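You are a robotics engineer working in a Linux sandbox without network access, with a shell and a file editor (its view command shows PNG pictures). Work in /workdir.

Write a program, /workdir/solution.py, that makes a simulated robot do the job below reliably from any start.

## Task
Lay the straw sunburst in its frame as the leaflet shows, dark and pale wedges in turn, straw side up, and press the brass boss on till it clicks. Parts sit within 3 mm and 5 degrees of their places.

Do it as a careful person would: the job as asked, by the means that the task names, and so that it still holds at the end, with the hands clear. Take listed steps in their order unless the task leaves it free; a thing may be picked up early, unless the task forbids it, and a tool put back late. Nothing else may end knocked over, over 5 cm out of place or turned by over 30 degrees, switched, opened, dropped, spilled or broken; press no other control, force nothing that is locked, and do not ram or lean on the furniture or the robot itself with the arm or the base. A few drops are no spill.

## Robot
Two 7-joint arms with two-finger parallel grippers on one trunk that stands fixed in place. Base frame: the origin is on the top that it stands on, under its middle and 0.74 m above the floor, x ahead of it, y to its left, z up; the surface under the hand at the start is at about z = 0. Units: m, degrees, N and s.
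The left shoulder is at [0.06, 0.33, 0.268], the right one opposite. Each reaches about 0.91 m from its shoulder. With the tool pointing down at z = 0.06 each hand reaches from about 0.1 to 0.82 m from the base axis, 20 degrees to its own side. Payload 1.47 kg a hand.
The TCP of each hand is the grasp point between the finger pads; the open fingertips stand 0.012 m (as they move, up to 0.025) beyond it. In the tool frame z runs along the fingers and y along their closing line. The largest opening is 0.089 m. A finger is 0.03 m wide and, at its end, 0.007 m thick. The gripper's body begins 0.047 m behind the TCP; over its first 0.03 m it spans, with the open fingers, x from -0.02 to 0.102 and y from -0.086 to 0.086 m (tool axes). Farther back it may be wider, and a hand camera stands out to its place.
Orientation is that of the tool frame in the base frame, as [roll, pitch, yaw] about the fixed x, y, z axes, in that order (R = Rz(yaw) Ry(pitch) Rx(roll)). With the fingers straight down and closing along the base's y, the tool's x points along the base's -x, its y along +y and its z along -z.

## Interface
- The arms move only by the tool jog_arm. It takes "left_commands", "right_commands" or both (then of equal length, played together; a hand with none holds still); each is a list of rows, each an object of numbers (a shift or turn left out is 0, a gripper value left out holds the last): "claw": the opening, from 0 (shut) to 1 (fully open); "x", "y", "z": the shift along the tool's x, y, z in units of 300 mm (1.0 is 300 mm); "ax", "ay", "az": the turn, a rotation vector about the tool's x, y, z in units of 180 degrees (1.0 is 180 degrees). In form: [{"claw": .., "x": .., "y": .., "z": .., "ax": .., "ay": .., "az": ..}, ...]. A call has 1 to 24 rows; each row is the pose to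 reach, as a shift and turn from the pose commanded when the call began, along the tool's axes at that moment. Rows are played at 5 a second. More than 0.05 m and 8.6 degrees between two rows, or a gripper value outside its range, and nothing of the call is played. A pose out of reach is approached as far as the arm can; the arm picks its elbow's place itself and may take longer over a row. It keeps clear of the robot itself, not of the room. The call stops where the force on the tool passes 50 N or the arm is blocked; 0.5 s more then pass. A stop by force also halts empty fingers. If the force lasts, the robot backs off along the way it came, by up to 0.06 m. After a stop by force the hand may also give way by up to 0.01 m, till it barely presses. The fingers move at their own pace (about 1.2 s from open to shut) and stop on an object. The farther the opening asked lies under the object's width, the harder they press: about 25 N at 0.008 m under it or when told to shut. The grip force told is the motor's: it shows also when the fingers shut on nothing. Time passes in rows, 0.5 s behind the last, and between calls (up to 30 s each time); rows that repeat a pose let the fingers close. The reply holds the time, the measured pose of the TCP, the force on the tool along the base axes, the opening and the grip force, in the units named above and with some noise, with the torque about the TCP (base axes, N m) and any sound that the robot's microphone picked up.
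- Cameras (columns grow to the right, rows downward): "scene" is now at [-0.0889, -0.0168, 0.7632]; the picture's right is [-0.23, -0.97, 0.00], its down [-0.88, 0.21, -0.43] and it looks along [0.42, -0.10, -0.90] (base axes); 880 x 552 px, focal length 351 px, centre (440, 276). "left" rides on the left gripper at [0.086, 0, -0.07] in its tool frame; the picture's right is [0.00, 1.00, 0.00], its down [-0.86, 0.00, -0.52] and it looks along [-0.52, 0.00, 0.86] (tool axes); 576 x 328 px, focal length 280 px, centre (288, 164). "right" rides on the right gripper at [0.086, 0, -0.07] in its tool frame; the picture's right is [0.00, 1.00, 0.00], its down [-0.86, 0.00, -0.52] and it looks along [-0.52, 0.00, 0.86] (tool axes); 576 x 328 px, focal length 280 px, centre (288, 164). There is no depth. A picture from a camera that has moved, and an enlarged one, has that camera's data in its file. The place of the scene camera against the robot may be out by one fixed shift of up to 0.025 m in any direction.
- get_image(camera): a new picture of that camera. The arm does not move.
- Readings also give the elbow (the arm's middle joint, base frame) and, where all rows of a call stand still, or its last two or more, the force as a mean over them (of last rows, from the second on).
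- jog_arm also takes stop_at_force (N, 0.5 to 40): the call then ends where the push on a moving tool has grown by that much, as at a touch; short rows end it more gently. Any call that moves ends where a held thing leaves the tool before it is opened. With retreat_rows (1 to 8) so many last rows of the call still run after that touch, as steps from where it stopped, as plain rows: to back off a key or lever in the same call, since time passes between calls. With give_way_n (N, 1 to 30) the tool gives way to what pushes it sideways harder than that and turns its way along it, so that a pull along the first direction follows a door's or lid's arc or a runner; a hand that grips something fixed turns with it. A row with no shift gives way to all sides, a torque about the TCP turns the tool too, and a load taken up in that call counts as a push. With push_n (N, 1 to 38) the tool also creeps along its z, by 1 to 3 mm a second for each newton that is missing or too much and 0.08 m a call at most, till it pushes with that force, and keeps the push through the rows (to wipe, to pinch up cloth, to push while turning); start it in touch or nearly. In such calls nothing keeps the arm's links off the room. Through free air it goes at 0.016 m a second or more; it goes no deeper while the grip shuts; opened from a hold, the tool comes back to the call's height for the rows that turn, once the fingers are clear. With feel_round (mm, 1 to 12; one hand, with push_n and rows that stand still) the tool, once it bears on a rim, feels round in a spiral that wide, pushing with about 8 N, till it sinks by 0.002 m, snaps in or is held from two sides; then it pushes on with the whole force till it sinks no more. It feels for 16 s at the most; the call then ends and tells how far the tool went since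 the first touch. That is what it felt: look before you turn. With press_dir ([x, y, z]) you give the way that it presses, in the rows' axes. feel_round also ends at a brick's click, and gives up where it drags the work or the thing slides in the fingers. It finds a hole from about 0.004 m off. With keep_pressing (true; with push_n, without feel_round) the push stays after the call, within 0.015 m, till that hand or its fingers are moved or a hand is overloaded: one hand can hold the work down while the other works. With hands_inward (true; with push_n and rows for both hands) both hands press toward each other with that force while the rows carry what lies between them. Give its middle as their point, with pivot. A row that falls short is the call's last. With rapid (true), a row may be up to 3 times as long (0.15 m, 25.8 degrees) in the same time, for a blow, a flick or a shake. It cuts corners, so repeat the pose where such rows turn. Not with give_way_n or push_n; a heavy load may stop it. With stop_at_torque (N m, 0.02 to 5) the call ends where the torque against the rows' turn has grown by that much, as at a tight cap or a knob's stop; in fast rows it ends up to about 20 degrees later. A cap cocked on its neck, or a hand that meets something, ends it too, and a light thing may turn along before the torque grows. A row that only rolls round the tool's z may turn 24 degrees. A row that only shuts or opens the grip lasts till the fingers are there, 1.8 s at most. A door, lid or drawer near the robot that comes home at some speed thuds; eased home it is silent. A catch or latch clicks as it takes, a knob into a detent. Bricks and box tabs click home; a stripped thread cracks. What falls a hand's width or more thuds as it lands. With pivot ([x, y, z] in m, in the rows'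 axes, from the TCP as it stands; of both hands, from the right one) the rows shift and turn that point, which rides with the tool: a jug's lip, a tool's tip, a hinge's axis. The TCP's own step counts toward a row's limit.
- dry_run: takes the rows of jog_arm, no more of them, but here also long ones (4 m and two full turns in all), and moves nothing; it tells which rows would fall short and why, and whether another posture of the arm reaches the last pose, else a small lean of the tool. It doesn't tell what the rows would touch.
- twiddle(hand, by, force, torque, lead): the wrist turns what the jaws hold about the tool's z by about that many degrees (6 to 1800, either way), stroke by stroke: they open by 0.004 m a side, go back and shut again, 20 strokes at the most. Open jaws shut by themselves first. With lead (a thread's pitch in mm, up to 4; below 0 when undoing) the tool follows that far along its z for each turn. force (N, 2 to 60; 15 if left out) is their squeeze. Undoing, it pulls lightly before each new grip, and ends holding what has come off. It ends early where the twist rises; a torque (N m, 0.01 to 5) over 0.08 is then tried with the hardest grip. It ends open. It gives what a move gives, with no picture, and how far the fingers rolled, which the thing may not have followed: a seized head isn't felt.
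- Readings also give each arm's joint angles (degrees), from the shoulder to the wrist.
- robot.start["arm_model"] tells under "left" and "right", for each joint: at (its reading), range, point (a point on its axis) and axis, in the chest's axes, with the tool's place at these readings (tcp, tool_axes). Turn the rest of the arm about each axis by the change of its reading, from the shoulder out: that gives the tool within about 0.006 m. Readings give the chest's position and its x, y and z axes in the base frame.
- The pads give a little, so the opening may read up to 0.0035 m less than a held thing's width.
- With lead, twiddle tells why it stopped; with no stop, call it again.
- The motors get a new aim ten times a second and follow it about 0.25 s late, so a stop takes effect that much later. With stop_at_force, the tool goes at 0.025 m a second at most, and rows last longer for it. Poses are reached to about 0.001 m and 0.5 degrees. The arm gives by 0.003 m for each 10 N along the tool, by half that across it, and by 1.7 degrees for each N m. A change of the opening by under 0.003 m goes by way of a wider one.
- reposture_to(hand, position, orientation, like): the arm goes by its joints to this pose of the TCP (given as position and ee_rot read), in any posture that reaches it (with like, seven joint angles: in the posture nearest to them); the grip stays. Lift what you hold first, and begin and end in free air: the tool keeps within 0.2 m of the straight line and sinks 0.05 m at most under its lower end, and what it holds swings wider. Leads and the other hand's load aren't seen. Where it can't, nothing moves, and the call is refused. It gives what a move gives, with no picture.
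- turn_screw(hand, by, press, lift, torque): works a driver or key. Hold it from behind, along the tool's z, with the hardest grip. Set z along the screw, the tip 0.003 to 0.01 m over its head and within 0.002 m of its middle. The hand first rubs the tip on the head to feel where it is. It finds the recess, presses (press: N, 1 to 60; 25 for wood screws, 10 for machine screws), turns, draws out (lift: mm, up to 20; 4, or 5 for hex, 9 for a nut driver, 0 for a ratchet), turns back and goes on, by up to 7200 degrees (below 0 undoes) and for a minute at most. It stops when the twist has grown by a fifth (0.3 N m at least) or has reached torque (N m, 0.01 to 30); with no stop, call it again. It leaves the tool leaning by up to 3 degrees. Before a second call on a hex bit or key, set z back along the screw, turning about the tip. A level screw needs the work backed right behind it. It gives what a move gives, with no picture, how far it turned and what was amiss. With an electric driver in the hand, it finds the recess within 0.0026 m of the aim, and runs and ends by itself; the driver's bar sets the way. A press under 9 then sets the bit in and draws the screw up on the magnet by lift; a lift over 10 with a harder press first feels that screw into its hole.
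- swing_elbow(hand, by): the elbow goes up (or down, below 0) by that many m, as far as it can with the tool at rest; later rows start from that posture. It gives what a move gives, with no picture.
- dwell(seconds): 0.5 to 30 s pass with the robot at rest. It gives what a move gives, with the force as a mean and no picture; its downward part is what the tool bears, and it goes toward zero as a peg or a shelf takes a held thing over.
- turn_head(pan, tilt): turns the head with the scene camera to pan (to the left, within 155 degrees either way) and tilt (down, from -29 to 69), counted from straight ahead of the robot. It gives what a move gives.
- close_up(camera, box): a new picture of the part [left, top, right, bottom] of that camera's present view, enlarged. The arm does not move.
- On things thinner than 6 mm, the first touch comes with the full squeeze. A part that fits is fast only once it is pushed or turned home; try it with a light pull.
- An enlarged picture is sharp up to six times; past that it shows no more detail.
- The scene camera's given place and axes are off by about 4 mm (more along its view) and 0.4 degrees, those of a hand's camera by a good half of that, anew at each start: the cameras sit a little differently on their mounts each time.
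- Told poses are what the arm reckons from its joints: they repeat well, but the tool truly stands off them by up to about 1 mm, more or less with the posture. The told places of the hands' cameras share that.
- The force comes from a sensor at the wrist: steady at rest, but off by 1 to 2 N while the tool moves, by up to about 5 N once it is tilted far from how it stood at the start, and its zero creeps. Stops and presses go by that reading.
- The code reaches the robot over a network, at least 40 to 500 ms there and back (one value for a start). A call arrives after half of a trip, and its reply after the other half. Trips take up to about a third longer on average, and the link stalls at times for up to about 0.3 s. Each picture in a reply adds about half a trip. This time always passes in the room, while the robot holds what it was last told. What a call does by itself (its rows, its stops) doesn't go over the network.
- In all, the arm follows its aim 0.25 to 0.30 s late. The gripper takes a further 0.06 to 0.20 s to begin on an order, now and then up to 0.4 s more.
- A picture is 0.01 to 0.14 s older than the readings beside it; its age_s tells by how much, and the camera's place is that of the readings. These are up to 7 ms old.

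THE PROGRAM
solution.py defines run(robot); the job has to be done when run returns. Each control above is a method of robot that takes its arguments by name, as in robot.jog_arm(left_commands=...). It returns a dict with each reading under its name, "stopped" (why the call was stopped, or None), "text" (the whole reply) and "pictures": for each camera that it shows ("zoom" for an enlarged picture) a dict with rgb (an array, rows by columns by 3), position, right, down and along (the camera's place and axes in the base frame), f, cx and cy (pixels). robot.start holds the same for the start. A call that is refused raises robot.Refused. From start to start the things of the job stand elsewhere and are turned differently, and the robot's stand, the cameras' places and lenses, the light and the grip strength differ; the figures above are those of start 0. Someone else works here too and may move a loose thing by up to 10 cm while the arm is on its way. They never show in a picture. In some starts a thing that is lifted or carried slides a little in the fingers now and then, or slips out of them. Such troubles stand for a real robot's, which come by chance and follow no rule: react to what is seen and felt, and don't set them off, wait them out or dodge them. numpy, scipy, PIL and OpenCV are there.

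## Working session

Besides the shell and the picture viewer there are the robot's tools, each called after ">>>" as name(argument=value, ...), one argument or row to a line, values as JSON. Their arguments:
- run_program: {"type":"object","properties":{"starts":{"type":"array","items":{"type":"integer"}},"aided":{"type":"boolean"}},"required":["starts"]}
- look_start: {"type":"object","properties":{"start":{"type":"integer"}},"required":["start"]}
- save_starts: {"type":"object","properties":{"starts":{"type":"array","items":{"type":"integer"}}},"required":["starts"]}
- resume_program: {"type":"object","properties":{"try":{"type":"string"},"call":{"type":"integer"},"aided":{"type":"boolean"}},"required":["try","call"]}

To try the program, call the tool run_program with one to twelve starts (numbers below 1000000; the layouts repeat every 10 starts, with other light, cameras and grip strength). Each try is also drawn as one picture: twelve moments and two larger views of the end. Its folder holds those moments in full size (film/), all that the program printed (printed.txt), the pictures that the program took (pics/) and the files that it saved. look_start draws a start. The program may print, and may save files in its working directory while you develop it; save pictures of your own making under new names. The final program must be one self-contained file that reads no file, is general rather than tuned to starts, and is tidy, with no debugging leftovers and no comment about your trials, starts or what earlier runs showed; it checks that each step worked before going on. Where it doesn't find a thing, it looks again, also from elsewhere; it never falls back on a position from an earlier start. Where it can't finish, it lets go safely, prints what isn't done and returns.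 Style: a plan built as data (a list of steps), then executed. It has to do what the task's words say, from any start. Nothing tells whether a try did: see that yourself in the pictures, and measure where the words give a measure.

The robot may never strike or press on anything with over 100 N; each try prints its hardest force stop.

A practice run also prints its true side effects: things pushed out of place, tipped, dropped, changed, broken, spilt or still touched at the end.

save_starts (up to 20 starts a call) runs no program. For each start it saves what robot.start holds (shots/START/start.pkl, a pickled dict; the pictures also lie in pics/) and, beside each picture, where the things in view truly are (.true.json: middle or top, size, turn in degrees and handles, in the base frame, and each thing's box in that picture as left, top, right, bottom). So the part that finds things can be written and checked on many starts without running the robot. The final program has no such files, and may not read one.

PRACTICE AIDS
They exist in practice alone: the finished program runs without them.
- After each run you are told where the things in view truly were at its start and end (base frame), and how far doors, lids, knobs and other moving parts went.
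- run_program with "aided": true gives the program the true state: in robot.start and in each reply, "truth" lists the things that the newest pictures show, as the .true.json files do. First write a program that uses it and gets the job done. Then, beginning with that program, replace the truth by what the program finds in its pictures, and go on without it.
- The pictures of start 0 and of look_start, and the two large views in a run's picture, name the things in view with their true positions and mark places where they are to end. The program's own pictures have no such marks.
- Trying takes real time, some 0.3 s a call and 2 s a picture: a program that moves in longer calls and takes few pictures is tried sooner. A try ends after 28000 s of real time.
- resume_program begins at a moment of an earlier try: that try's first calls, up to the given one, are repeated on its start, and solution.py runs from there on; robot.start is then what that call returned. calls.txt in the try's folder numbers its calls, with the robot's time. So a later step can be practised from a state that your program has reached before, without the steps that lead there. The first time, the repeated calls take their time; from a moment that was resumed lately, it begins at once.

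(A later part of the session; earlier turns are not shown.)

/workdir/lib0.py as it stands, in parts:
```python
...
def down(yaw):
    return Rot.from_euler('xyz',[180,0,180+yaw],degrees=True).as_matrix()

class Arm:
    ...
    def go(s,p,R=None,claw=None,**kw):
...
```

>>> run_program(
  starts=[0],
  aided=true,
)

```text
start 0: the program ran to its end; ended at 21 s after 21 calls; force stops 0; side effects: none; picture: runs/003_start0/film.png
truly, at the start (base frame, m): thin dark wedge middle [0.468, 0.401, 0.005], turned -178.0 degrees; thick pale wedge middle [0.199, -0.431, 0.009], turned -15.0 degrees; thin dark wedge middle [0.428, -0.459, 0.005], turned -161.0 degrees; thick pale wedge middle [0.41, 0.067, 0.009], turned 180.0 degrees; thick pale wedge middle [0.208, 0.318, 0.009], turned 62.0 degrees; thin dark wedge middle [0.527, 0.174, 0.005], turned -153.0 degrees; thick pale wedge middle [0.487, -0.601, 0.009], turned 75.0 degrees; thin dark wedge middle [0.459, -0.278, 0.005], turned -101.0 degrees; thick pale wedge middle [0.391, 0.274, 0.009], turned 178.0 degrees; thin dark wedge middle [0.159, 0.15, 0.005], turned -6.0 degrees; thick pale wedge middle [0.314, -0.381, 0.009], turned 86.0 degrees; thin dark wedge middle [0.418, 0.166, 0.005], turned -96.0 degrees; thick pale wedge middle [0.11, -0.625, 0.009], turned 175.0 degrees; thin dark wedge middle [0.061, -0.167, 0.005], turned 140.0 degrees; thick pale wedge middle [0.219, 0.042, 0.009], turned -50.0 degrees; brass boss middle [0.45, -0.005, 0.009], turned -142.0 degrees
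truly, at the end (base frame, m): thin dark wedge middle [0.468, 0.401, 0.005], turned -178.0 degrees; thick pale wedge middle [0.199, -0.431, 0.009], turned -15.0 degrees; thin dark wedge middle [0.428, -0.459, 0.005], turned -161.0 degrees; thick pale wedge middle [0.41, 0.067, 0.009], turned 180.0 degrees; thick pale wedge middle [0.208, 0.318, 0.009], turned 62.0 degrees; thin dark wedge middle [0.527, 0.174, 0.005], turned -153.0 degrees; thick pale wedge middle [0.487, -0.601, 0.009], turned 75.0 degrees; thin dark wedge middle [0.459, -0.278, 0.005], turned -101.0 degrees; thick pale wedge middle [0.391, 0.274, 0.009], turned 178.0 degrees; thin dark wedge middle [0.159, 0.15, 0.005], turned -6.0 degrees; thick pale wedge middle [0.314, -0.381, 0.009], turned 86.0 degrees; thin dark wedge middle [0.418, 0.166, 0.005], turned -96.0 degrees; thick pale wedge middle [0.11, -0.625, 0.009], turned 175.0 degrees; thin dark wedge middle [0.061, -0.167, 0.005], turned 140.0 degrees; thick pale wedge middle [0.219, 0.042, 0.009], turned -50.0 degrees; brass boss middle [0.45, -0.005, 0.009], turned -142.0 degrees
clock: 2.8
left_position: [0.3449, 0.3088, 0.333]
left_ee_rot: [179.9, 0.1, 180.0]
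left_contact_force: [-0.1, 0.1, 0.0]
left_wrist_torque: [0.0, -0.01, 0.0]
left_opening: 0.0887
left_grip_force: 0.1
left_joint angles: [61.8, -51.6, -34.9, 130.9, -26.9, 94.4, -144.0]
left_elbow: [-0.009, 0.5229, 0.4841]
right_position: [0.3501, -0.4002, 0.3293]
right_ee_rot: [180.0, 0.0, 180.0]
right_contact_force: [0.1, 0.2, 0.1]
right_wrist_torque: [-0.02, 0.01, 0.0]
right_opening: 0.0887
right_grip_force: 0.1
right_joint angles: [23.7, -40.5, -25.6, 131.1, -16.3, 86.7, -175.4]
right_elbow: [-0.0718, -0.413, 0.5221]
right joints allow a turn about the tool's z of: [360.0, -70.0]
chest position: [0.0001, -0.0002, 0.2681]
chest axes: [[1.0, -0.0001, 0.0], [0.0001, 1.0, 0.0], [0.0, 0.0, 1.0]]
head pan, tilt: [-13.3, 64.2]
dict_keys(['stopped', 'text', 'clock', 'left_position', 'left_ee_rot', 'left_contact_force', 'left_wrist_torque', 'left_opening', 'left_grip_force', 'left_joint angles', 'left_elbow', 'right_position', 'right_ee_rot', 'right_contact_force', 'right_wrist_torque', 'right_opening', 'right_grip_force', 'right_joint angles', 'right_elbow', "right joints allow a turn about the tool's z of", 'chest position', 'chest axes', 'head pan, tilt', 'truth', 'pictures']) dict_keys([])
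taken
3.07 times; it has an f, cx and cy of its own
1.64 times; it has an f, cx and cy of its own
```

```bash
cd /workdir; ls -R runs/003_start0; cat runs/003_start0/calls.txt; cat runs/003_start0/pics/*zoom*.json; python3 -c "
import pickle
o=pickle.load(open('runs/003_start0/o.pkl','rb'))
print(o['truth'])"
```

```text
runs/003_start0:
calls.txt
film
film.png
o.pkl
pics
printed.txt
solution.py

runs/003_start0/film:
00_0s.png
01_0s.png
02_3s.png
03_3s.png
04_3s.png
05_10s.png
06_10s.png
07_16s.png
08_16s.png
09_16s.png
10_21s.png
11_21s.png

runs/003_start0/pics:
000_left.json
000_left.png
000_right.json
000_right.png
000_scene.json
000_scene.png
002_scene.json
002_scene.png
003_zoom.json
003_zoom.png
004_zoom.json
004_zoom.png
005_zoom.json
005_zoom.png
006_zoom.json
006_zoom.png
007_zoom.json
007_zoom.png
008_zoom.json
008_zoom.png
011_right.json
011_right.png
012_zoom.json
012_zoom.png
013_zoom.json
013_zoom.png
015_right.json
015_right.png
016_zoom.json
016_zoom.png
019_right.json
019_right.png
020_zoom.json
020_zoom.png
022_right.json
022_right.png
023_zoom.json
023_zoom.png
1 2.8 s jog_arm
2 3.2 s get_image
3 3.8 s close_up
4 4.4 s close_up
5 5.0 s close_up
6 5.5 s close_up
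7 6.1 s close_up
8 6.9 s close_up
9 9.9 s jog_arm
10 10.3 s get_image
11 10.8 s close_up
12 11.4 s close_up
13 13.8 s jog_arm
14 14.2 s get_image
15 14.7 s close_up
16 16.4 s jog_arm
17 16.9 s get_image
18 17.4 s close_up
19 19.8 s jog_arm
20 20.1 s get_image
21 20.7 s close_up
{"position": [-0.0889, -0.0168, 0.7632], "right": [-0.23, -0.9732, 0.0], "down": [-0.8764, 0.2072, -0.4348], "along": [0.4232, -0.1, -0.9005], "f": 1076.7, "cx": 486.0, "cy": 754.4, "age_s": 0.018}{"position": [-0.0889, -0.0168, 0.7632], "right": [-0.23, -0.9732, 0.0], "down": [-0.8764, 0.2072, -0.4348], "along": [0.4232, -0.1, -0.9005], "f": 2153.4, "cx": 808.0, "cy": 1386.1, "age_s": 0.044}{"position": [-0.0889, -0.0168, 0.7632], "right": [-0.23, -0.9732, 0.0], "down": [-0.8764, 0.2072, -0.4348], "along": [0.4232, -0.1, -0.9005], "f": 2153.4, "cx": 256.0, "cy": 1447.5, "age_s": 0.046}{"position": [-0.0889, -0.0168, 0.7632], "right": [-0.23, -0.9732, 0.0], "down": [-0.8764, 0.2072, -0.4348], "along": [0.4232, -0.1, -0.9005], "f": 2153.4, "cx": 746.7, "cy": 956.8, "age_s": 0.024}{"position": [-0.0889, -0.0168, 0.7632], "right": [-0.23, -0.9732, 0.0], "down": [-0.8764, 0.2072, -0.4348], "along": [0.4232, -0.1, -0.9005], "f": 2153.4, "cx": 256.0, "cy": 1018.1, "age_s": 0.036}{"position": [-0.0889, -0.0168, 0.7632], "right": [-0.23, -0.9732, 0.0], "down": [-0.8764, 0.2072, -0.4348], "along": [0.4232, -0.1, -0.9005], "f": 1615.0, "cx": 348.0, "cy": 349.6, "age_s": 0.025}{"position": [0.3345, -0.12, 0.37], "right": [-0.0011, 1.0, -0.0009], "down": [0.8553, 0.0014, 0.5183], "along": [0.5183, -0.0002, -0.8553], "f": 402.4, "cx": 414.3, "cy": 92.1, "age_s": 0.036}{"position": [0.3345, -0.12, 0.3701], "right": [-0.0011, 1.0, -0.0009], "down": [0.8552, 0.0014, 0.5183], "along": [0.5183, -0.0002, -0.8552], "f":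 402.4, "cx": 207.4, "cy": 92.1, "age_s": 0.018}{"position": [0.1849, -0.1402, 0.2304], "right": [-0.0007, 1.0, -0.0007], "down": [0.8551, 0.001, 0.5186], "along": [0.5186, -0.0002, -0.8551], "f": 458.8, "cx": 288.0, "cy": 236.2, "age_s": 0.034}{"position": [0.2146, -0.1403, 0.1502], "right": [-0.0009, 1.0, -0.0009], "down": [0.8551, 0.0013, 0.5184], "along": [0.5184, -0.0003, -0.8551], "f": 458.8, "cx": 288.0, "cy": 236.2, "age_s": 0.021}{"position": [0.3343, -0.0001, 0.1501], "right": [-0.0009, 1.0, -0.0007], "down": [0.8552, 0.0012, 0.5183], "along": [0.5183, -0.0002, -0.8552], "f": 458.8, "cx": 288.0, "cy": 236.2, "age_s": 0.044}[{'name': 'thin dark wedge', 'centre': [0.468, 0.401, 0.005], 'size': [0.129, 0.049, 0.01], 'yaw': -178.0, 'tilt': 0, 'foot_top_z': [0.0, 0.01]}, {'name': 'thick pale wedge', 'centre': [0.199, -0.431, 0.009], 'size': [0.107, 0.053, 0.018], 'yaw': -15.0, 'tilt': 0, 'foot_top_z': [0.0, 0.018]}, {'name': 'thin dark wedge', 'centre': [0.428, -0.459, 0.005], 'size': [0.129, 0.049, 0.01], 'yaw': -161.0, 'tilt': 0, 'foot_top_z': [0.0, 0.01]}, {'name': 'thick pale wedge', 'centre': [0.41, 0.067, 0.009], 'size': [0.128, 0.03, 0.018], 'yaw': 180.0, 'tilt': 0, 'foot_top_z': [0.0, 0.018]}, {'name': 'thin dark wedge', 'centre': [0.227, -0.551, 0.005], 'size': [0.088, 0.042, 0.01], 'yaw': 175.0, 'tilt': 0, 'foot_top_z': [0.0, 0.01]}, {'name': 'thick pale wedge', 'centre': [0.208, 0.318, 0.009], 'size': [0.062, 0.049, 0.018], 'yaw': 62.0, 'tilt': 0, 'foot_top_z': [0.0, 0.018]}, {'name': 'thin dark wedge', 'centre': [0.527, 0.174, 0.005], 'size': [0.088, 0.042, 0.01], 'yaw': -153.0, 'tilt': 0, 'foot_top_z': [0.0, 0.01]}, {'name': 'thick pale wedge', 'centre': [0.487, -0.601, 0.009], 'size': [0.128, 0.03, 0.018], 'yaw': 75.0, 'tilt': 0, 'foot_top_z': [0.0, 0.018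]}, {'name': 'thin dark wedge', 'centre': [0.459, -0.278, 0.005], 'size': [0.129, 0.049, 0.01], 'yaw': -101.0, 'tilt': 0, 'foot_top_z': [0.0, 0.01]}, {'name': 'thick pale wedge', 'centre': [0.391, 0.274, 0.009], 'size': [0.107, 0.053, 0.018], 'yaw': 178.0, 'tilt': 0, 'foot_top_z': [0.0, 0.018]}, {'name': 'thin dark wedge', 'centre': [0.159, 0.15, 0.005], 'size': [0.129, 0.049, 0.01], 'yaw': -6.0, 'tilt': 0, 'foot_top_z': [0.0, 0.01]}, {'name': 'thick pale wedge', 'centre': [0.314, -0.381, 0.009], 'size': [0.128, 0.03, 0.018], 'yaw': 86.0, 'tilt': 0, 'foot_top_z': [0.0, 0.018]}, {'name': 'thin dark wedge', 'centre': [0.418, 0.166, 0.005], 'size': [0.088, 0.042, 0.01], 'yaw': -96.0, 'tilt': 0, 'foot_top_z': [0.0, 0.01]}, {'name': 'thin dark wedge', 'centre': [0.061, -0.167, 0.005], 'size': [0.088, 0.042, 0.01], 'yaw': 140.0, 'tilt': 0, 'foot_top_z': [0.0, 0.01]}, {'name': 'thick pale wedge', 'centre': [0.219, 0.042, 0.009], 'size': [0.128, 0.03, 0.018], 'yaw': -50.0, 'tilt': 0, 'foot_top_z': [0.0, 0.018]}, {'name': 'brass boss', 'centre': [0.45, -0.005, 0.009], 'size': [0.054, 0.054, 0.017], 'yaw': -142.0, 'tilt': 0, 'foot_top_z': [0.0, 0.017]}]
```

View /workdir/runs/003_start0/film.png

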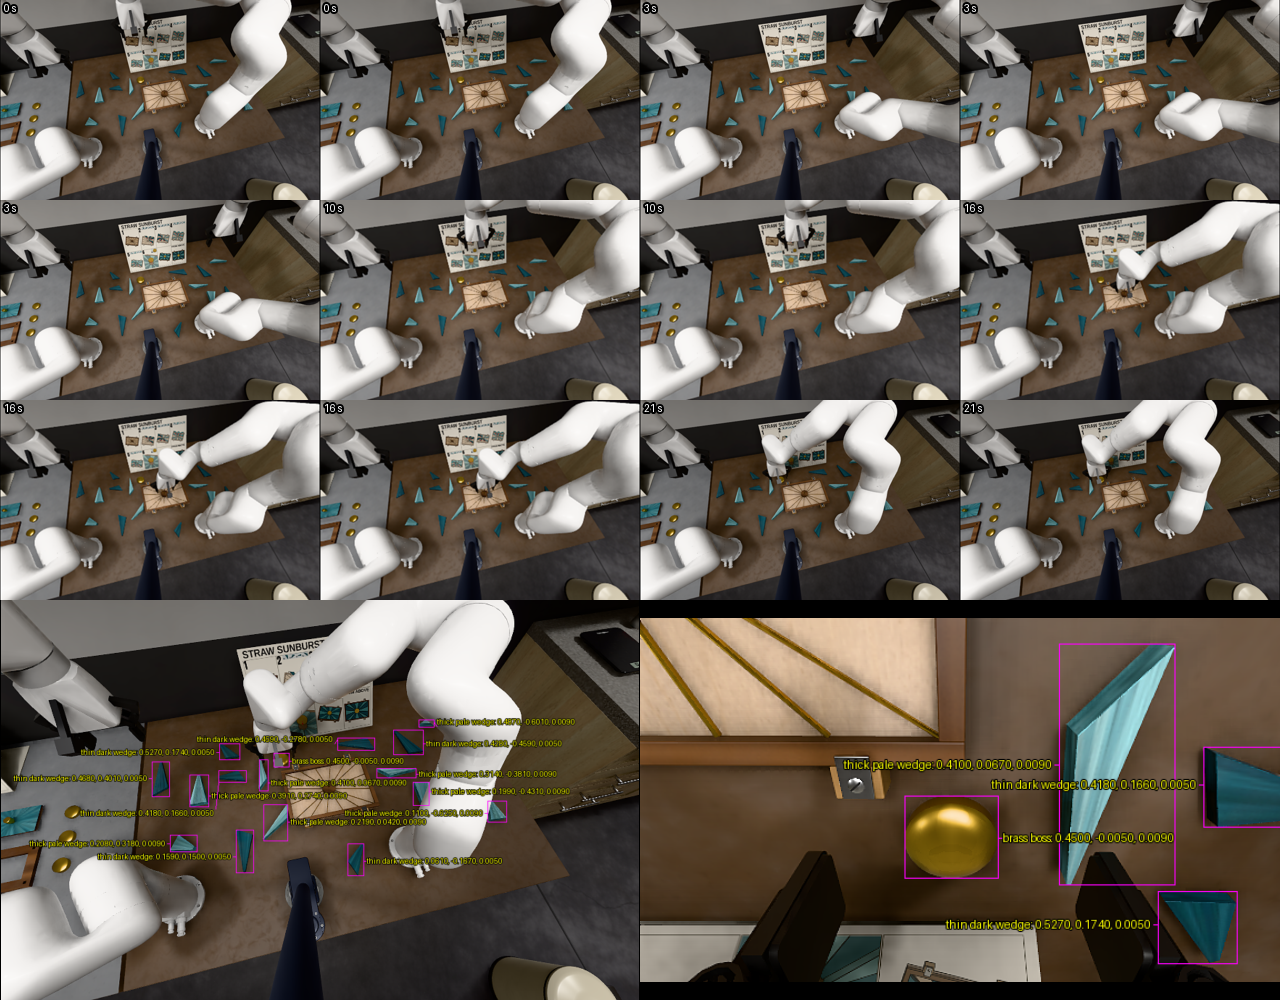

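```bash
cd /workdir; python3 -c "
import cv2,numpy as np
P='runs/003_start0/pics/'
a=[cv2.imread(P+f'00{i}_zoom.png') for i in (4,5,6,7)]
cv2.imwrite('tmp/a.png',np.vstack([np.hstack(a[:2]),np.hstack(a[2:])]))
a=[cv2.imread(P+f) for f in ('011_right.png','012_zoom.png','013_zoom.png','015_right.png','016_zoom.png','019_right.png','020_zoom.png','022_right.png','023_zoom.png')]
print([x.shape for x in a])
cv2.imwrite('tmp/b.png',cv2.resize(np.vstack([np.hstack([a[3],a[4]]),np.hstack([a[5],a[6]]),np.hstack([a[7],a[8]])]),None,fx=1.5,fy=1.5,interpolation=cv2.INTER_CUBIC))
cv2.imwrite('tmp/c.png',cv2.resize(np.hstack([a[1],a[2]])[::-1,::-1],None,fx=1.5,fy=1.5,interpolation=cv2.INTER_CUBIC))
"
```

```text
[(328, 576, 3), (328, 576, 3), (328, 576, 3), (328, 576, 3), (328, 576, 3), (328, 576, 3), (328, 576, 3), (328, 576, 3), (328, 576, 3)]
```

View /workdir/tmp/a.png

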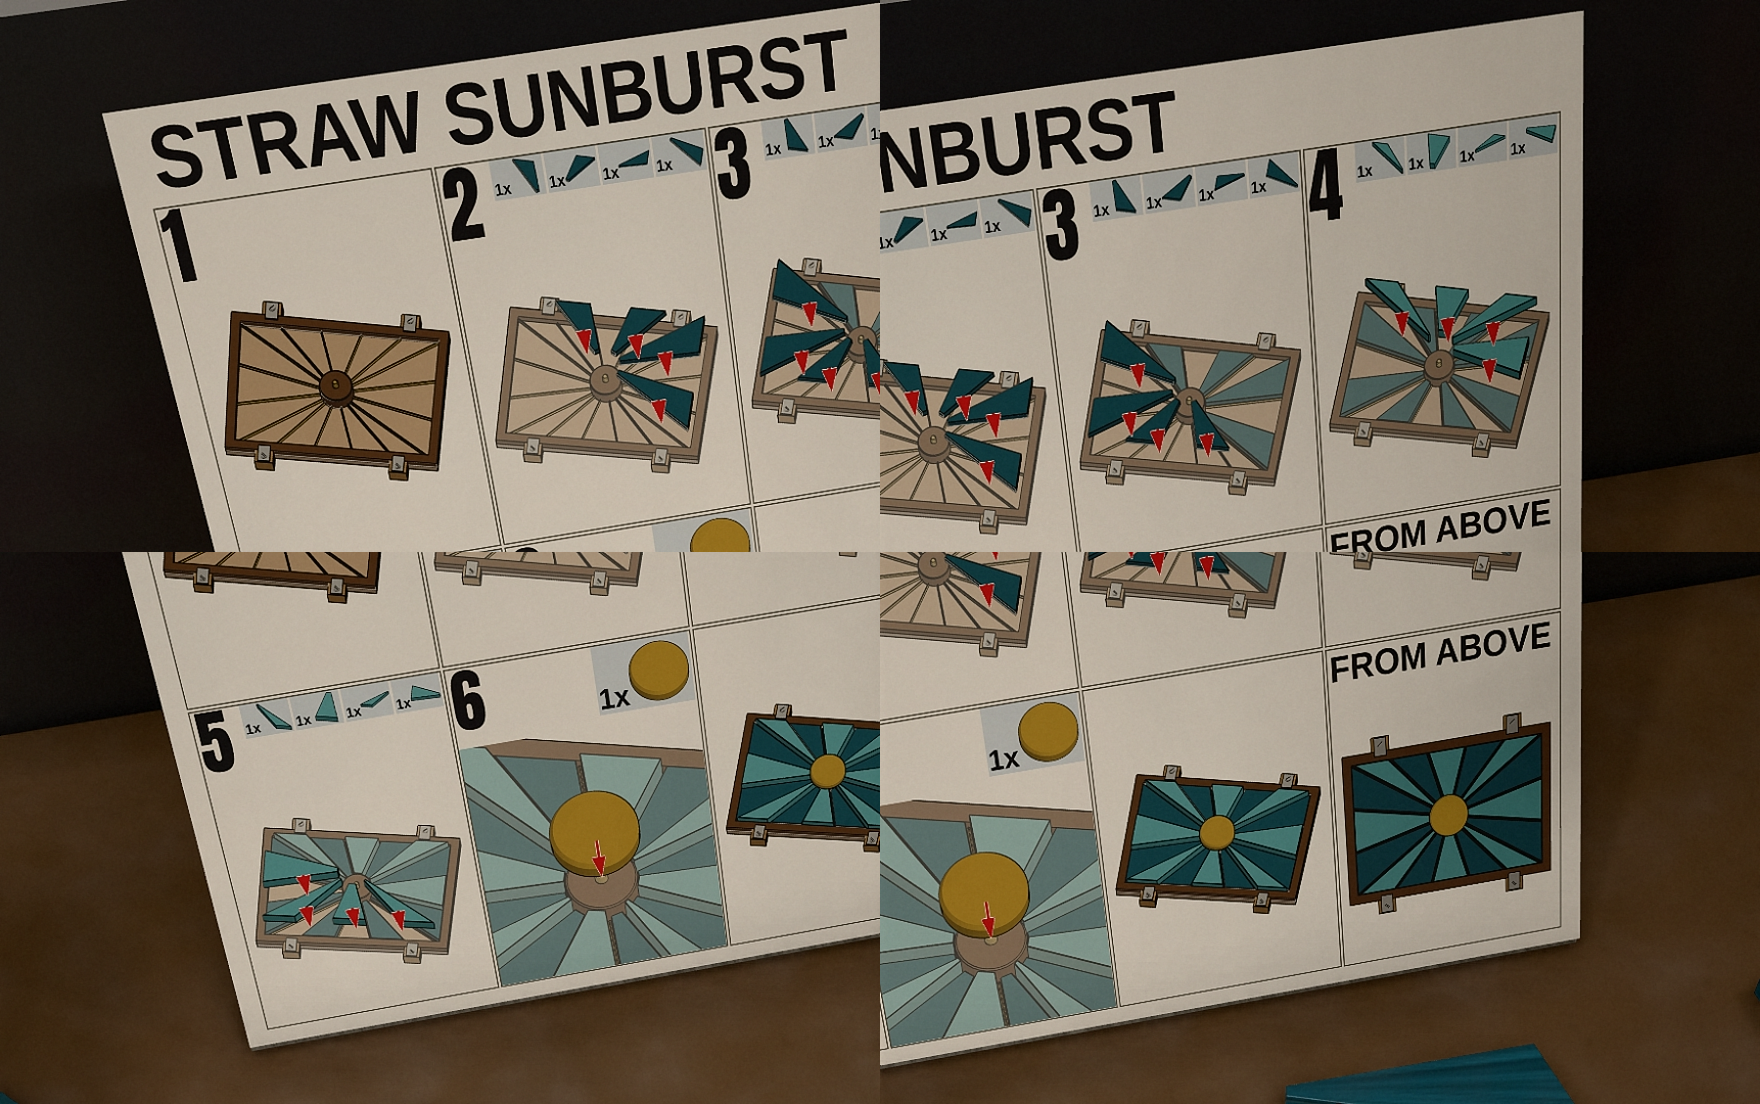

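View /workdir/tmp/b.png

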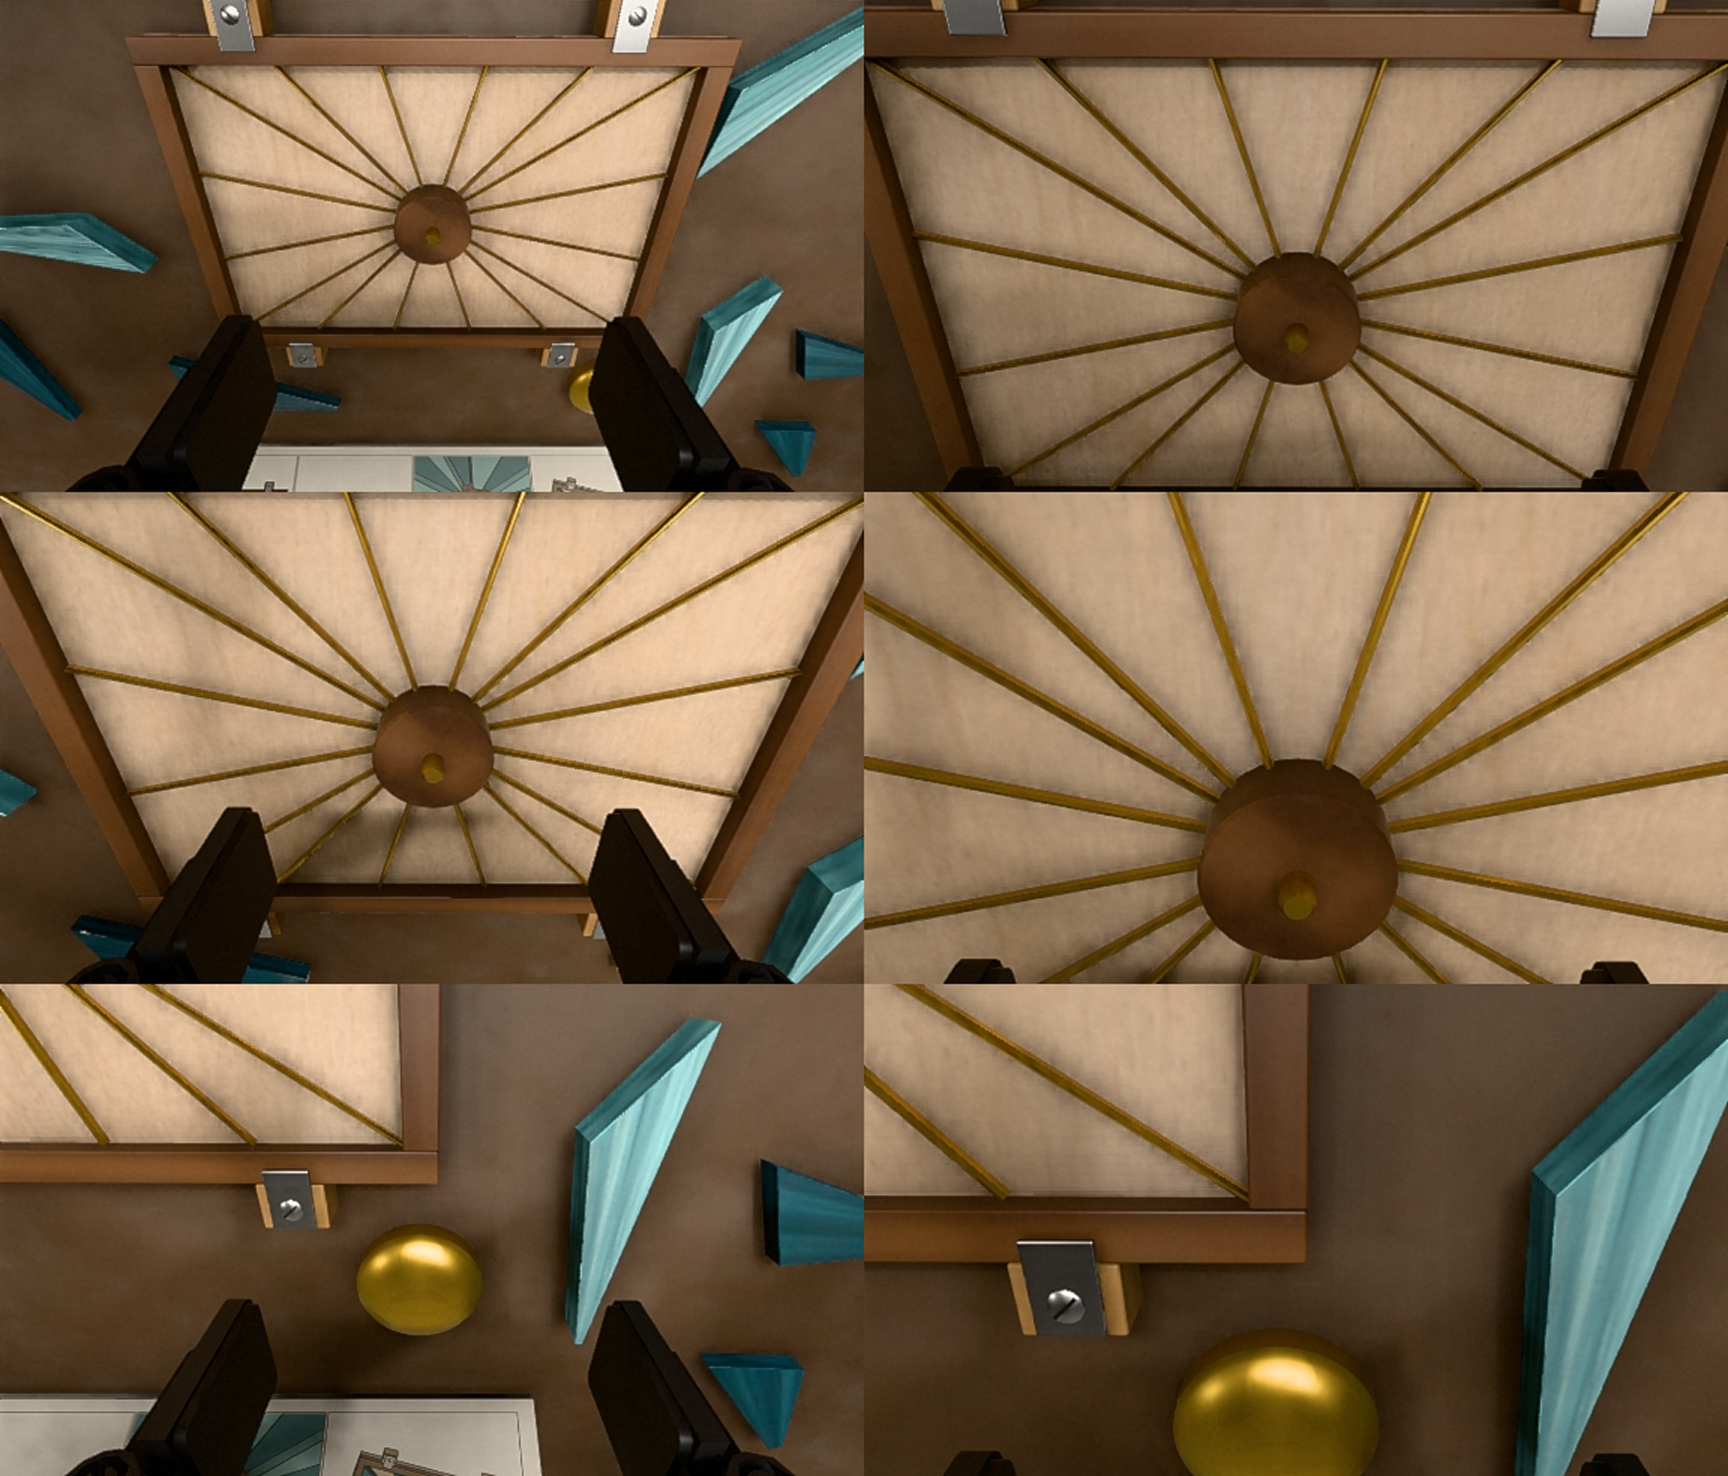

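View /workdir/runs/003_start0/pics/008_zoom.png

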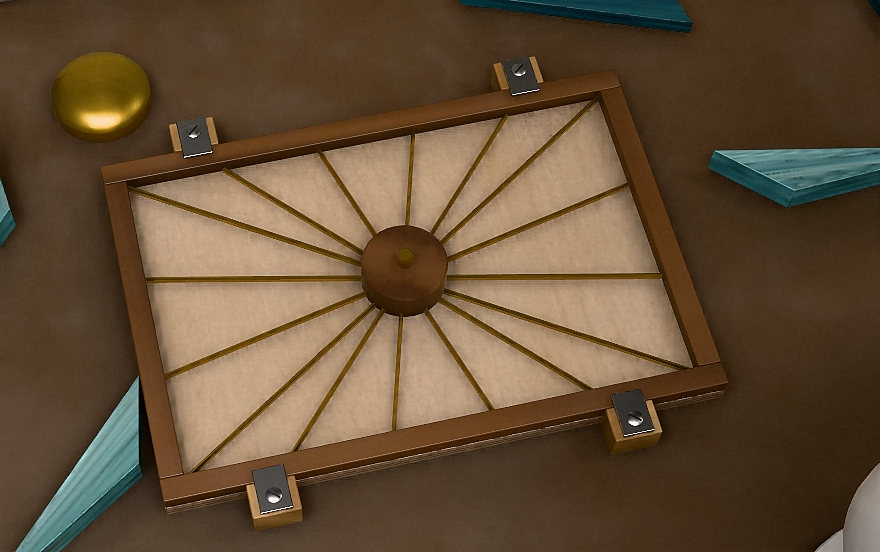

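```bash
cd /workdir; cat > tools.py <<'EOF'
import json,cv2,numpy as np
def load(path):
    c=json.load(open(path[:-4]+'.json'))
    c={k:(np.array(v,float) if isinstance(v,list) else v) for k,v in c.items()}
    c['rgb']=cv2.imread(path)[:,:,::-1].copy()
    return c
def ray(c,u,v):
    d=c['along']+c['right']*(u-c['cx'])/c['f']+c['down']*(v-c['cy'])/c['f']
    return d
def onz(c,u,v,z):
    d=ray(c,u,v); return c['position']+d*(z-c['position'][2])/d[2]
def proj(c,P):
    d=np.asarray(P,float)-c['position']; a=d@c['along']
    return np.stack([c['cx']+c['f']*(d@c['right'])/a,c['cy']+c['f']*(d@c['down'])/a],-1)
def tri(obs):
    A=np.zeros((3,3));b=np.zeros(3)
    for c,u,v in obs:
        d=ray(c,u,v); d/=np.linalg.norm(d); M=np.eye(3)-np.outer(d,d); A+=M; b+=M@c['position']
    return np.linalg.solve(A,b)
EOF
python3 -c "
from tools import *
np.set_printoptions(precision=4,suppress=True)
P='runs/003_start0/pics/'
a=load(P+'015_right.png'); b=load(P+'019_right.png'); c=load(P+'022_right.png'); s=load(P+'008_zoom.png')
print('pin',tri([(a,432/1.5,238/1.5),(b,433/1.5,(772-492)/1.5),(s,405,256)]))
print('corner floor',tri([(c,402/1.5,(1143-984)/1.5),(s,131,190)]))
print('corner rim',tri([(c,438/1.5,(1183-984)/1.5),(s,102,166)]))
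for uv in [(131,190),(597,100),(690,366),(193,470)]: print(onz(s,*uv,0.012))
for uv in [(128,38),(741,40)]: print(onz(a,uv[0]/1.5,uv[1]/1.5,0.02))
s=load('shots/0/pics/000_scene.png')
print('pole',onz(s,418,408,0),onz(s,392,408,0),onz(s,445,408,0),onz(s,432,466,0), 'leaflet',onz(s,356,199,0),onz(s,513,173,0))
print('table',[onz(s,*p,0) for p in [(201,170),(608,104),(783,380),(172,540)]])
"

```

```text
pin [ 0.3028 -0.1401  0.0275]
corner floor [ 0.3802 -0.0088  0.0198]
corner rim [0.3853 0.0029 0.0399]
[ 0.3848 -0.0078  0.012 ]
[ 0.3827 -0.2711  0.012 ]
[ 0.2146 -0.2691  0.012 ]
[ 0.217  -0.0097  0.012 ]
[ 0.2028 -0.2775  0.02  ]
[ 0.2034 -0.0008  0.02  ]
pole [-0.0113  0.0111  0.    ] [0.0009 0.0628 0.    ] [-0.024  -0.0426  0.    ] [-0.1197  0.0062  0.    ] leaflet [0.5466 0.066  0.    ] [ 0.5356 -0.3754  0.    ]
table [array([0.7488, 0.4792, 0.    ]), array([ 0.7353, -0.7574,  0.    ]), array([-0.1342, -0.7504,  0.    ]), array([-0.1263,  0.4798,  0.    ])]
```

```bash
cd /workdir; cat lib0.py > solution.py; cat >> solution.py <<'EOF'

def touch(A,x,y,z0,z1,yaw,name):
    A.go([x,y,z0],down(yaw),claw=0.0)
    rows=[]
    n=min(24,int(np.ceil((z0-z1)/0.001)))
    rows=[{'z':(z0-z1)*k/n/.3} for k in range(1,n+1)]
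    o=A.r.jog_arm(**{A.n+'_commands':rows},stop_at_force=2.0)
    print(name,o['stopped'],o[A.n+'_position'],o[A.n+'_contact_force'],o[A.n+'_opening'])
    o=A.r.dwell(seconds=0.5)
    print('   ',o[A.n+'_position'],o[A.n+'_contact_force'])
    A.p=np.array(o[A.n+'_position'])
    A.go([x,y,0.08],down(yaw))

def run(robot):
    R=Arm(robot,'right'); L=Arm(robot,'left')
    cx,cy=0.302,-0.140
    for yaw in (0,-60,-90,-135,-180,):
        a=np.radians(yaw)
        for off,z in ((-0.025,0.15),(-0.01,0.075)):
            o=R.go([cx+off*np.cos(a),cy+off*np.sin(a),z],down(yaw))
            print(yaw,o['right_position'],o['right_ee_rot'],o['right_joint angles'],o["right joints allow a turn about the tool's z of"])
            robot.get_image(camera='right')
    R.go([cx,cy,0.1],down(-90),claw=0)
    robot.get_image(camera='right')
    touch(R,0.30,0.05,0.04,0.016,-90,'table')
    touch(R,0.302,-0.045,0.052,0.028,-90,'floor')
    touch(R,0.302,-0.003,0.062,0.038,0,'rim')
    touch(R,0.302,-0.126,0.066,0.042,0,'hub')
    touch(R,0.302,-0.140,0.075,0.051,0,'pin')
    touch(R,0.302+0.0545,-0.14+0.085,0.054,0.03,-30,'rib')
    # low oblique views
    for p,yaw,tilt in (([0.30,-0.14,0.09],0,35),([0.30,-0.14,0.09],-90,35)):
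        Rm=down(yaw)@Rot.from_euler('y',-tilt,degrees=True).as_matrix()
        o=R.go(np.array(p)+[0,0,0.05],down(yaw),claw=1)
        o=R.go(np.array(p)-0.06*np.array([np.cos(np.radians(yaw)),np.sin(np.radians(yaw)),0])+[0,0,0.03],Rm,claw=1)
        print(o['text'])
        robot.get_image(camera='right')
        robot.close_up(camera='right',box=[192,20,384,130])
        o=R.go(np.array(p)+[0,0,0.05],down(yaw),claw=1)
EOF
```

```text
(no output)
```

>>> run_program(
  starts=[0],
)

```text
start 0: the program ran to its end; ended at 105 s after 56 calls; force stops 0; side effects: none; picture: runs/004_start0/film.png
truly, at the start (base frame, m): thin dark wedge middle [0.468, 0.401, 0.005], turned -178.0 degrees; thick pale wedge middle [0.199, -0.431, 0.009], turned -15.0 degrees; thin dark wedge middle [0.428, -0.459, 0.005], turned -161.0 degrees; thick pale wedge middle [0.41, 0.067, 0.009], turned 180.0 degrees; thick pale wedge middle [0.208, 0.318, 0.009], turned 62.0 degrees; thin dark wedge middle [0.527, 0.174, 0.005], turned -153.0 degrees; thick pale wedge middle [0.487, -0.601, 0.009], turned 75.0 degrees; thin dark wedge middle [0.459, -0.278, 0.005], turned -101.0 degrees; thick pale wedge middle [0.391, 0.274, 0.009], turned 178.0 degrees; thin dark wedge middle [0.159, 0.15, 0.005], turned -6.0 degrees; thick pale wedge middle [0.314, -0.381, 0.009], turned 86.0 degrees; thin dark wedge middle [0.418, 0.166, 0.005], turned -96.0 degrees; thick pale wedge middle [0.11, -0.625, 0.009], turned 175.0 degrees; thin dark wedge middle [0.061, -0.167, 0.005], turned 140.0 degrees; thick pale wedge middle [0.219, 0.042, 0.009], turned -50.0 degrees; brass boss middle [0.45, -0.005, 0.009], turned -142.0 degrees
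truly, at the end (base frame, m): thin dark wedge middle [0.468, 0.401, 0.005], turned -178.0 degrees; thick pale wedge middle [0.199, -0.431, 0.009], turned -15.0 degrees; thin dark wedge middle [0.428, -0.459, 0.005], turned -161.0 degrees; thick pale wedge middle [0.41, 0.067, 0.009], turned 180.0 degrees; thin dark wedge middle [0.227, -0.551, 0.005], turned 175.0 degrees; thick pale wedge middle [0.208, 0.318, 0.009], turned 62.0 degrees; thin dark wedge middle [0.527, 0.174, 0.005], turned -153.0 degrees; thick pale wedge middle [0.487, -0.601, 0.009], turned 75.0 degrees; thin dark wedge middle [0.459, -0.278, 0.005], turned -101.0 degrees; thick pale wedge middle [0.391, 0.274, 0.009], turned 178.0 degrees; thin dark wedge middle [0.159, 0.15, 0.005], turned -6.0 degrees; thick pale wedge middle [0.314, -0.381, 0.009], turned 86.0 degrees; thin dark wedge middle [0.418, 0.166, 0.005], turned -96.0 degrees; thin dark wedge middle [0.061, -0.167, 0.005], turned 140.0 degrees; thick pale wedge middle [0.219, 0.042, 0.009], turned -50.0 degrees; brass boss middle [0.45, -0.005, 0.009], turned -142.0 degrees
4, -0.0023, 0.0424] [-0.2, -0.5, 0.9] 0.0
    [0.3024, -0.0022, 0.0424] [0.0, -0.4, 0.4]
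hub stopped in row 16 (right hand): the force on the tool changed by as much as was asked; the commanded pose now lies on the row's line, as far along as the tool got [0.3023, -0.1262, 0.052] [-0.2, -0.2, 0.1] 0.0
    [0.3023, -0.1262, 0.052] [-0.2, -0.2, 0.5]
pin stopped in row 17 (right hand): the force on the tool changed by as much as was asked; the commanded pose now lies on the row's line, as far along as the tool got [0.3011, -0.1404, 0.0598] [0.0, 0.1, 0.3] 0.0
    [0.3012, -0.1405, 0.0598] [-0.2, 0.0, 0.5]
rib stopped in row 19 (right hand): the force on the tool changed by as much as was asked; the commanded pose now lies on the row's line, as far along as the tool got [0.3571, -0.0546, 0.037] [0.1, -0.4, 0.5] 0.0
    [0.3571, -0.0546, 0.037] [-0.1, -0.3, 0.5]
clock: 92.6
left_position: [0.3448, 0.3089, 0.333]
left_ee_rot: [179.9, 0.1, 180.0]
left_contact_force: [-0.5, 0.1, -0.2]
left_wrist_torque: [-0.01, -0.08, -0.01]
left_opening: 0.0887
left_grip_force: 0.0
left_joint angles: [61.7, -51.5, -34.9, 130.9, -26.9, 94.4, -144.0]
left_elbow: [-0.0101, 0.5229, 0.4839]
right_position: [0.2393, -0.1401, 0.1197]
right_ee_rot: [-179.8, 35.1, 180.0]
right_contact_force: [0.0, -0.2, 0.5]
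right_wrist_torque: [0.03, 0.04, 0.01]
right_opening: 0.0884
right_grip_force: 0.0
right_joint angles: [91.4, -49.7, -26.3, 177.2, -67.0, 60.0, -66.2]
right_elbow: [0.088, -0.5229, 0.493]
right joints allow a turn about the tool's z of: [260.0, -110.0]
chest position: [0.0001, -0.0002, 0.2681]
chest axes: [[1.0, 0.0, 0.0], [0.0, 1.0, 0.0], [0.0, 0.0, 1.0]]
head pan, tilt: [-13.3, 64.2]
clock: 101.7
left_position: [0.3448, 0.3091, 0.333]
left_ee_rot: [179.9, 0.1, 180.0]
left_contact_force: [-0.4, 0.1, -0.1]
left_wrist_torque: [-0.01, -0.07, 0.0]
left_opening: 0.0887
left_grip_force: 0.0
left_joint angles: [61.7, -51.6, -34.9, 130.9, -26.9, 94.4, -144.0]
left_elbow: [-0.0101, 0.5229, 0.4839]
right_position: [0.2996, -0.0799, 0.1202]
right_ee_rot: [179.9, 35.0, 90.0]
right_contact_force: [-0.2, -0.6, 0.1]
right_wrist_torque: [0.04, -0.05, 0.01]
right_opening: 0.0884
right_grip_force: 0.1
right_joint angles: [94.4, 11.1, -37.7, 126.3, -12.8, 74.8, -27.9]
right_elbow: [0.085, -0.2309, 0.548]
right joints allow a turn about the tool's z of: [240.0, -150.0]
chest position: [0.0001, -0.0002, 0.2681]
chest axes: [[1.0, 0.0, 0.0], [0.0, 1.0, 0.0], [0.0, 0.0, 1.0]]
head pan, tilt: [-13.3, 64.2]
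```

```bash
cd /workdir; head -20 runs/004_start0/printed.txt | cut -c1-260 | sed 's/the force on the tool changed.*got//'; ls runs/004_start0/pics/*.png | tr '\n' ' '; python3 -c "
import cv2,numpy as np,glob
f=sorted(glob.glob('runs/004_start0/pics/*.png'))[3:]
a=[cv2.imread(x) for x in f]
while len(a)%3: a.append(a[0]*0)
cv2.imwrite('tmp/a.png',np.vstack([np.hstack(a[i:i+3]) for i in range(0,len(a),3)]))
"
```

```text
0 [0.2771, -0.1406, 0.1498] [180.0, 0.0, 180.0] [28.7, -31.6, 12.7, 158.8, 8.3, 52.4, -145.6] [360.0, -90.0]
0 [0.292, -0.1399, 0.0752] [180.0, -0.1, 180.0] [27.2, -16.4, 13.3, 162.3, 6.7, 33.9, -145.5] [360.0, -30.0]
-60 [0.2898, -0.1185, 0.1506] [179.9, 0.0, 120.1] [18.2, -27.6, 24.5, 154.5, 14.1, 51.6, -88.7] [300.0, -150.0]
-60 [0.2967, -0.1318, 0.0755] [179.9, 0.0, 120.2] [16.1, -15.6, 25.9, 160.5, 12.1, 34.1, -89.0] [300.0, -90.0]
-90 [0.3017, -0.1152, 0.15] [179.9, 0.3, 90.0] [12.8, -25.5, 28.8, 152.3, 15.0, 51.5, -60.3] [270.0, -130.0]
-90 [0.3019, -0.1298, 0.0758] [179.9, -0.1, 90.1] [11.3, -15.1, 30.6, 159.5, 13.7, 34.3, -60.4] [270.0, -120.0]
-135 [0.3195, -0.1231, 0.1505] [-180.0, -0.1, 45.0] [2.6, -25.4, 35.6, 150.8, 18.6, 51.7, -21.2] [230.0, -170.0]
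-135 [0.3087, -0.1325, 0.0752] [-180.0, -0.1, 45.1] [1.6, -15.6, 39.7, 158.6, 17.6, 34.7, -19.5] [230.0, -170.0]
-180 [0.327, -0.1399, 0.1501] [-179.8, -0.2, 0.0] [-6.3, -28.6, 41.2, 151.3, 23.3, 53.1, 16.8] [190.0, -210.0]
-180 [0.3116, -0.1399, 0.0758] [-179.9, 0.1, 0.1] [-7.4, -18.2, 48.1, 158.6, 23.4, 36.2, 19.8] [180.0, -210.0]
table stopped in row 18 (right hand):  [0.3001, 0.05, 0.0242] [0.2, 0.2, 0.5] 0.0
    [0.3, 0.05, 0.0242] [0.1, 0.0, 0.4]
floor stopped in row 21 (right hand):  [0.3022, -0.0454, 0.0332] [0.2, 0.3, 0.7] 0.0
    [0.3021, -0.0455, 0.0332] [0.0, 0.0, 0.4]
rim stopped in row 22 (right hand):  [0.3024, -0.0023, 0.0424] [-0.2, -0.5, 0.9] 0.0
    [0.3024, -0.0022, 0.0424] [0.0, -0.4, 0.4]
hub stopped in row 16 (right hand):  [0.3023, -0.1262, 0.052] [-0.2, -0.2, 0.1] 0.0
    [0.3023, -0.1262, 0.052] [-0.2, -0.2, 0.5]
pin stopped in row 17 (right hand):  [0.3011, -0.1404, 0.0598] [0.0, 0.1, 0.3] 0.0
    [0.3012, -0.1405, 0.0598] [-0.2, 0.0, 0.5]
runs/004_start0/pics/000_left.png runs/004_start0/pics/000_right.png runs/004_start0/pics/000_scene.png runs/004_start0/pics/002_right.png runs/004_start0/pics/004_right.png runs/004_start0/pics/007_right.png runs/004_start0/pics/009_right.png runs/004_start0/pics/011_right.png runs/004_start0/pics/014_right.png runs/004_start0/pics/016_right.png runs/004_start0/pics/019_right.png runs/004_start0/pics/021_right.png runs/004_start0/pics/024_right.png runs/004_start0/pics/026_right.png runs/004_start0/pics/062_right.png runs/004_start0/pics/063_zoom.png runs/004_start0/pics/068_right.png runs/004_start0/pics/069_zoom.png 
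```

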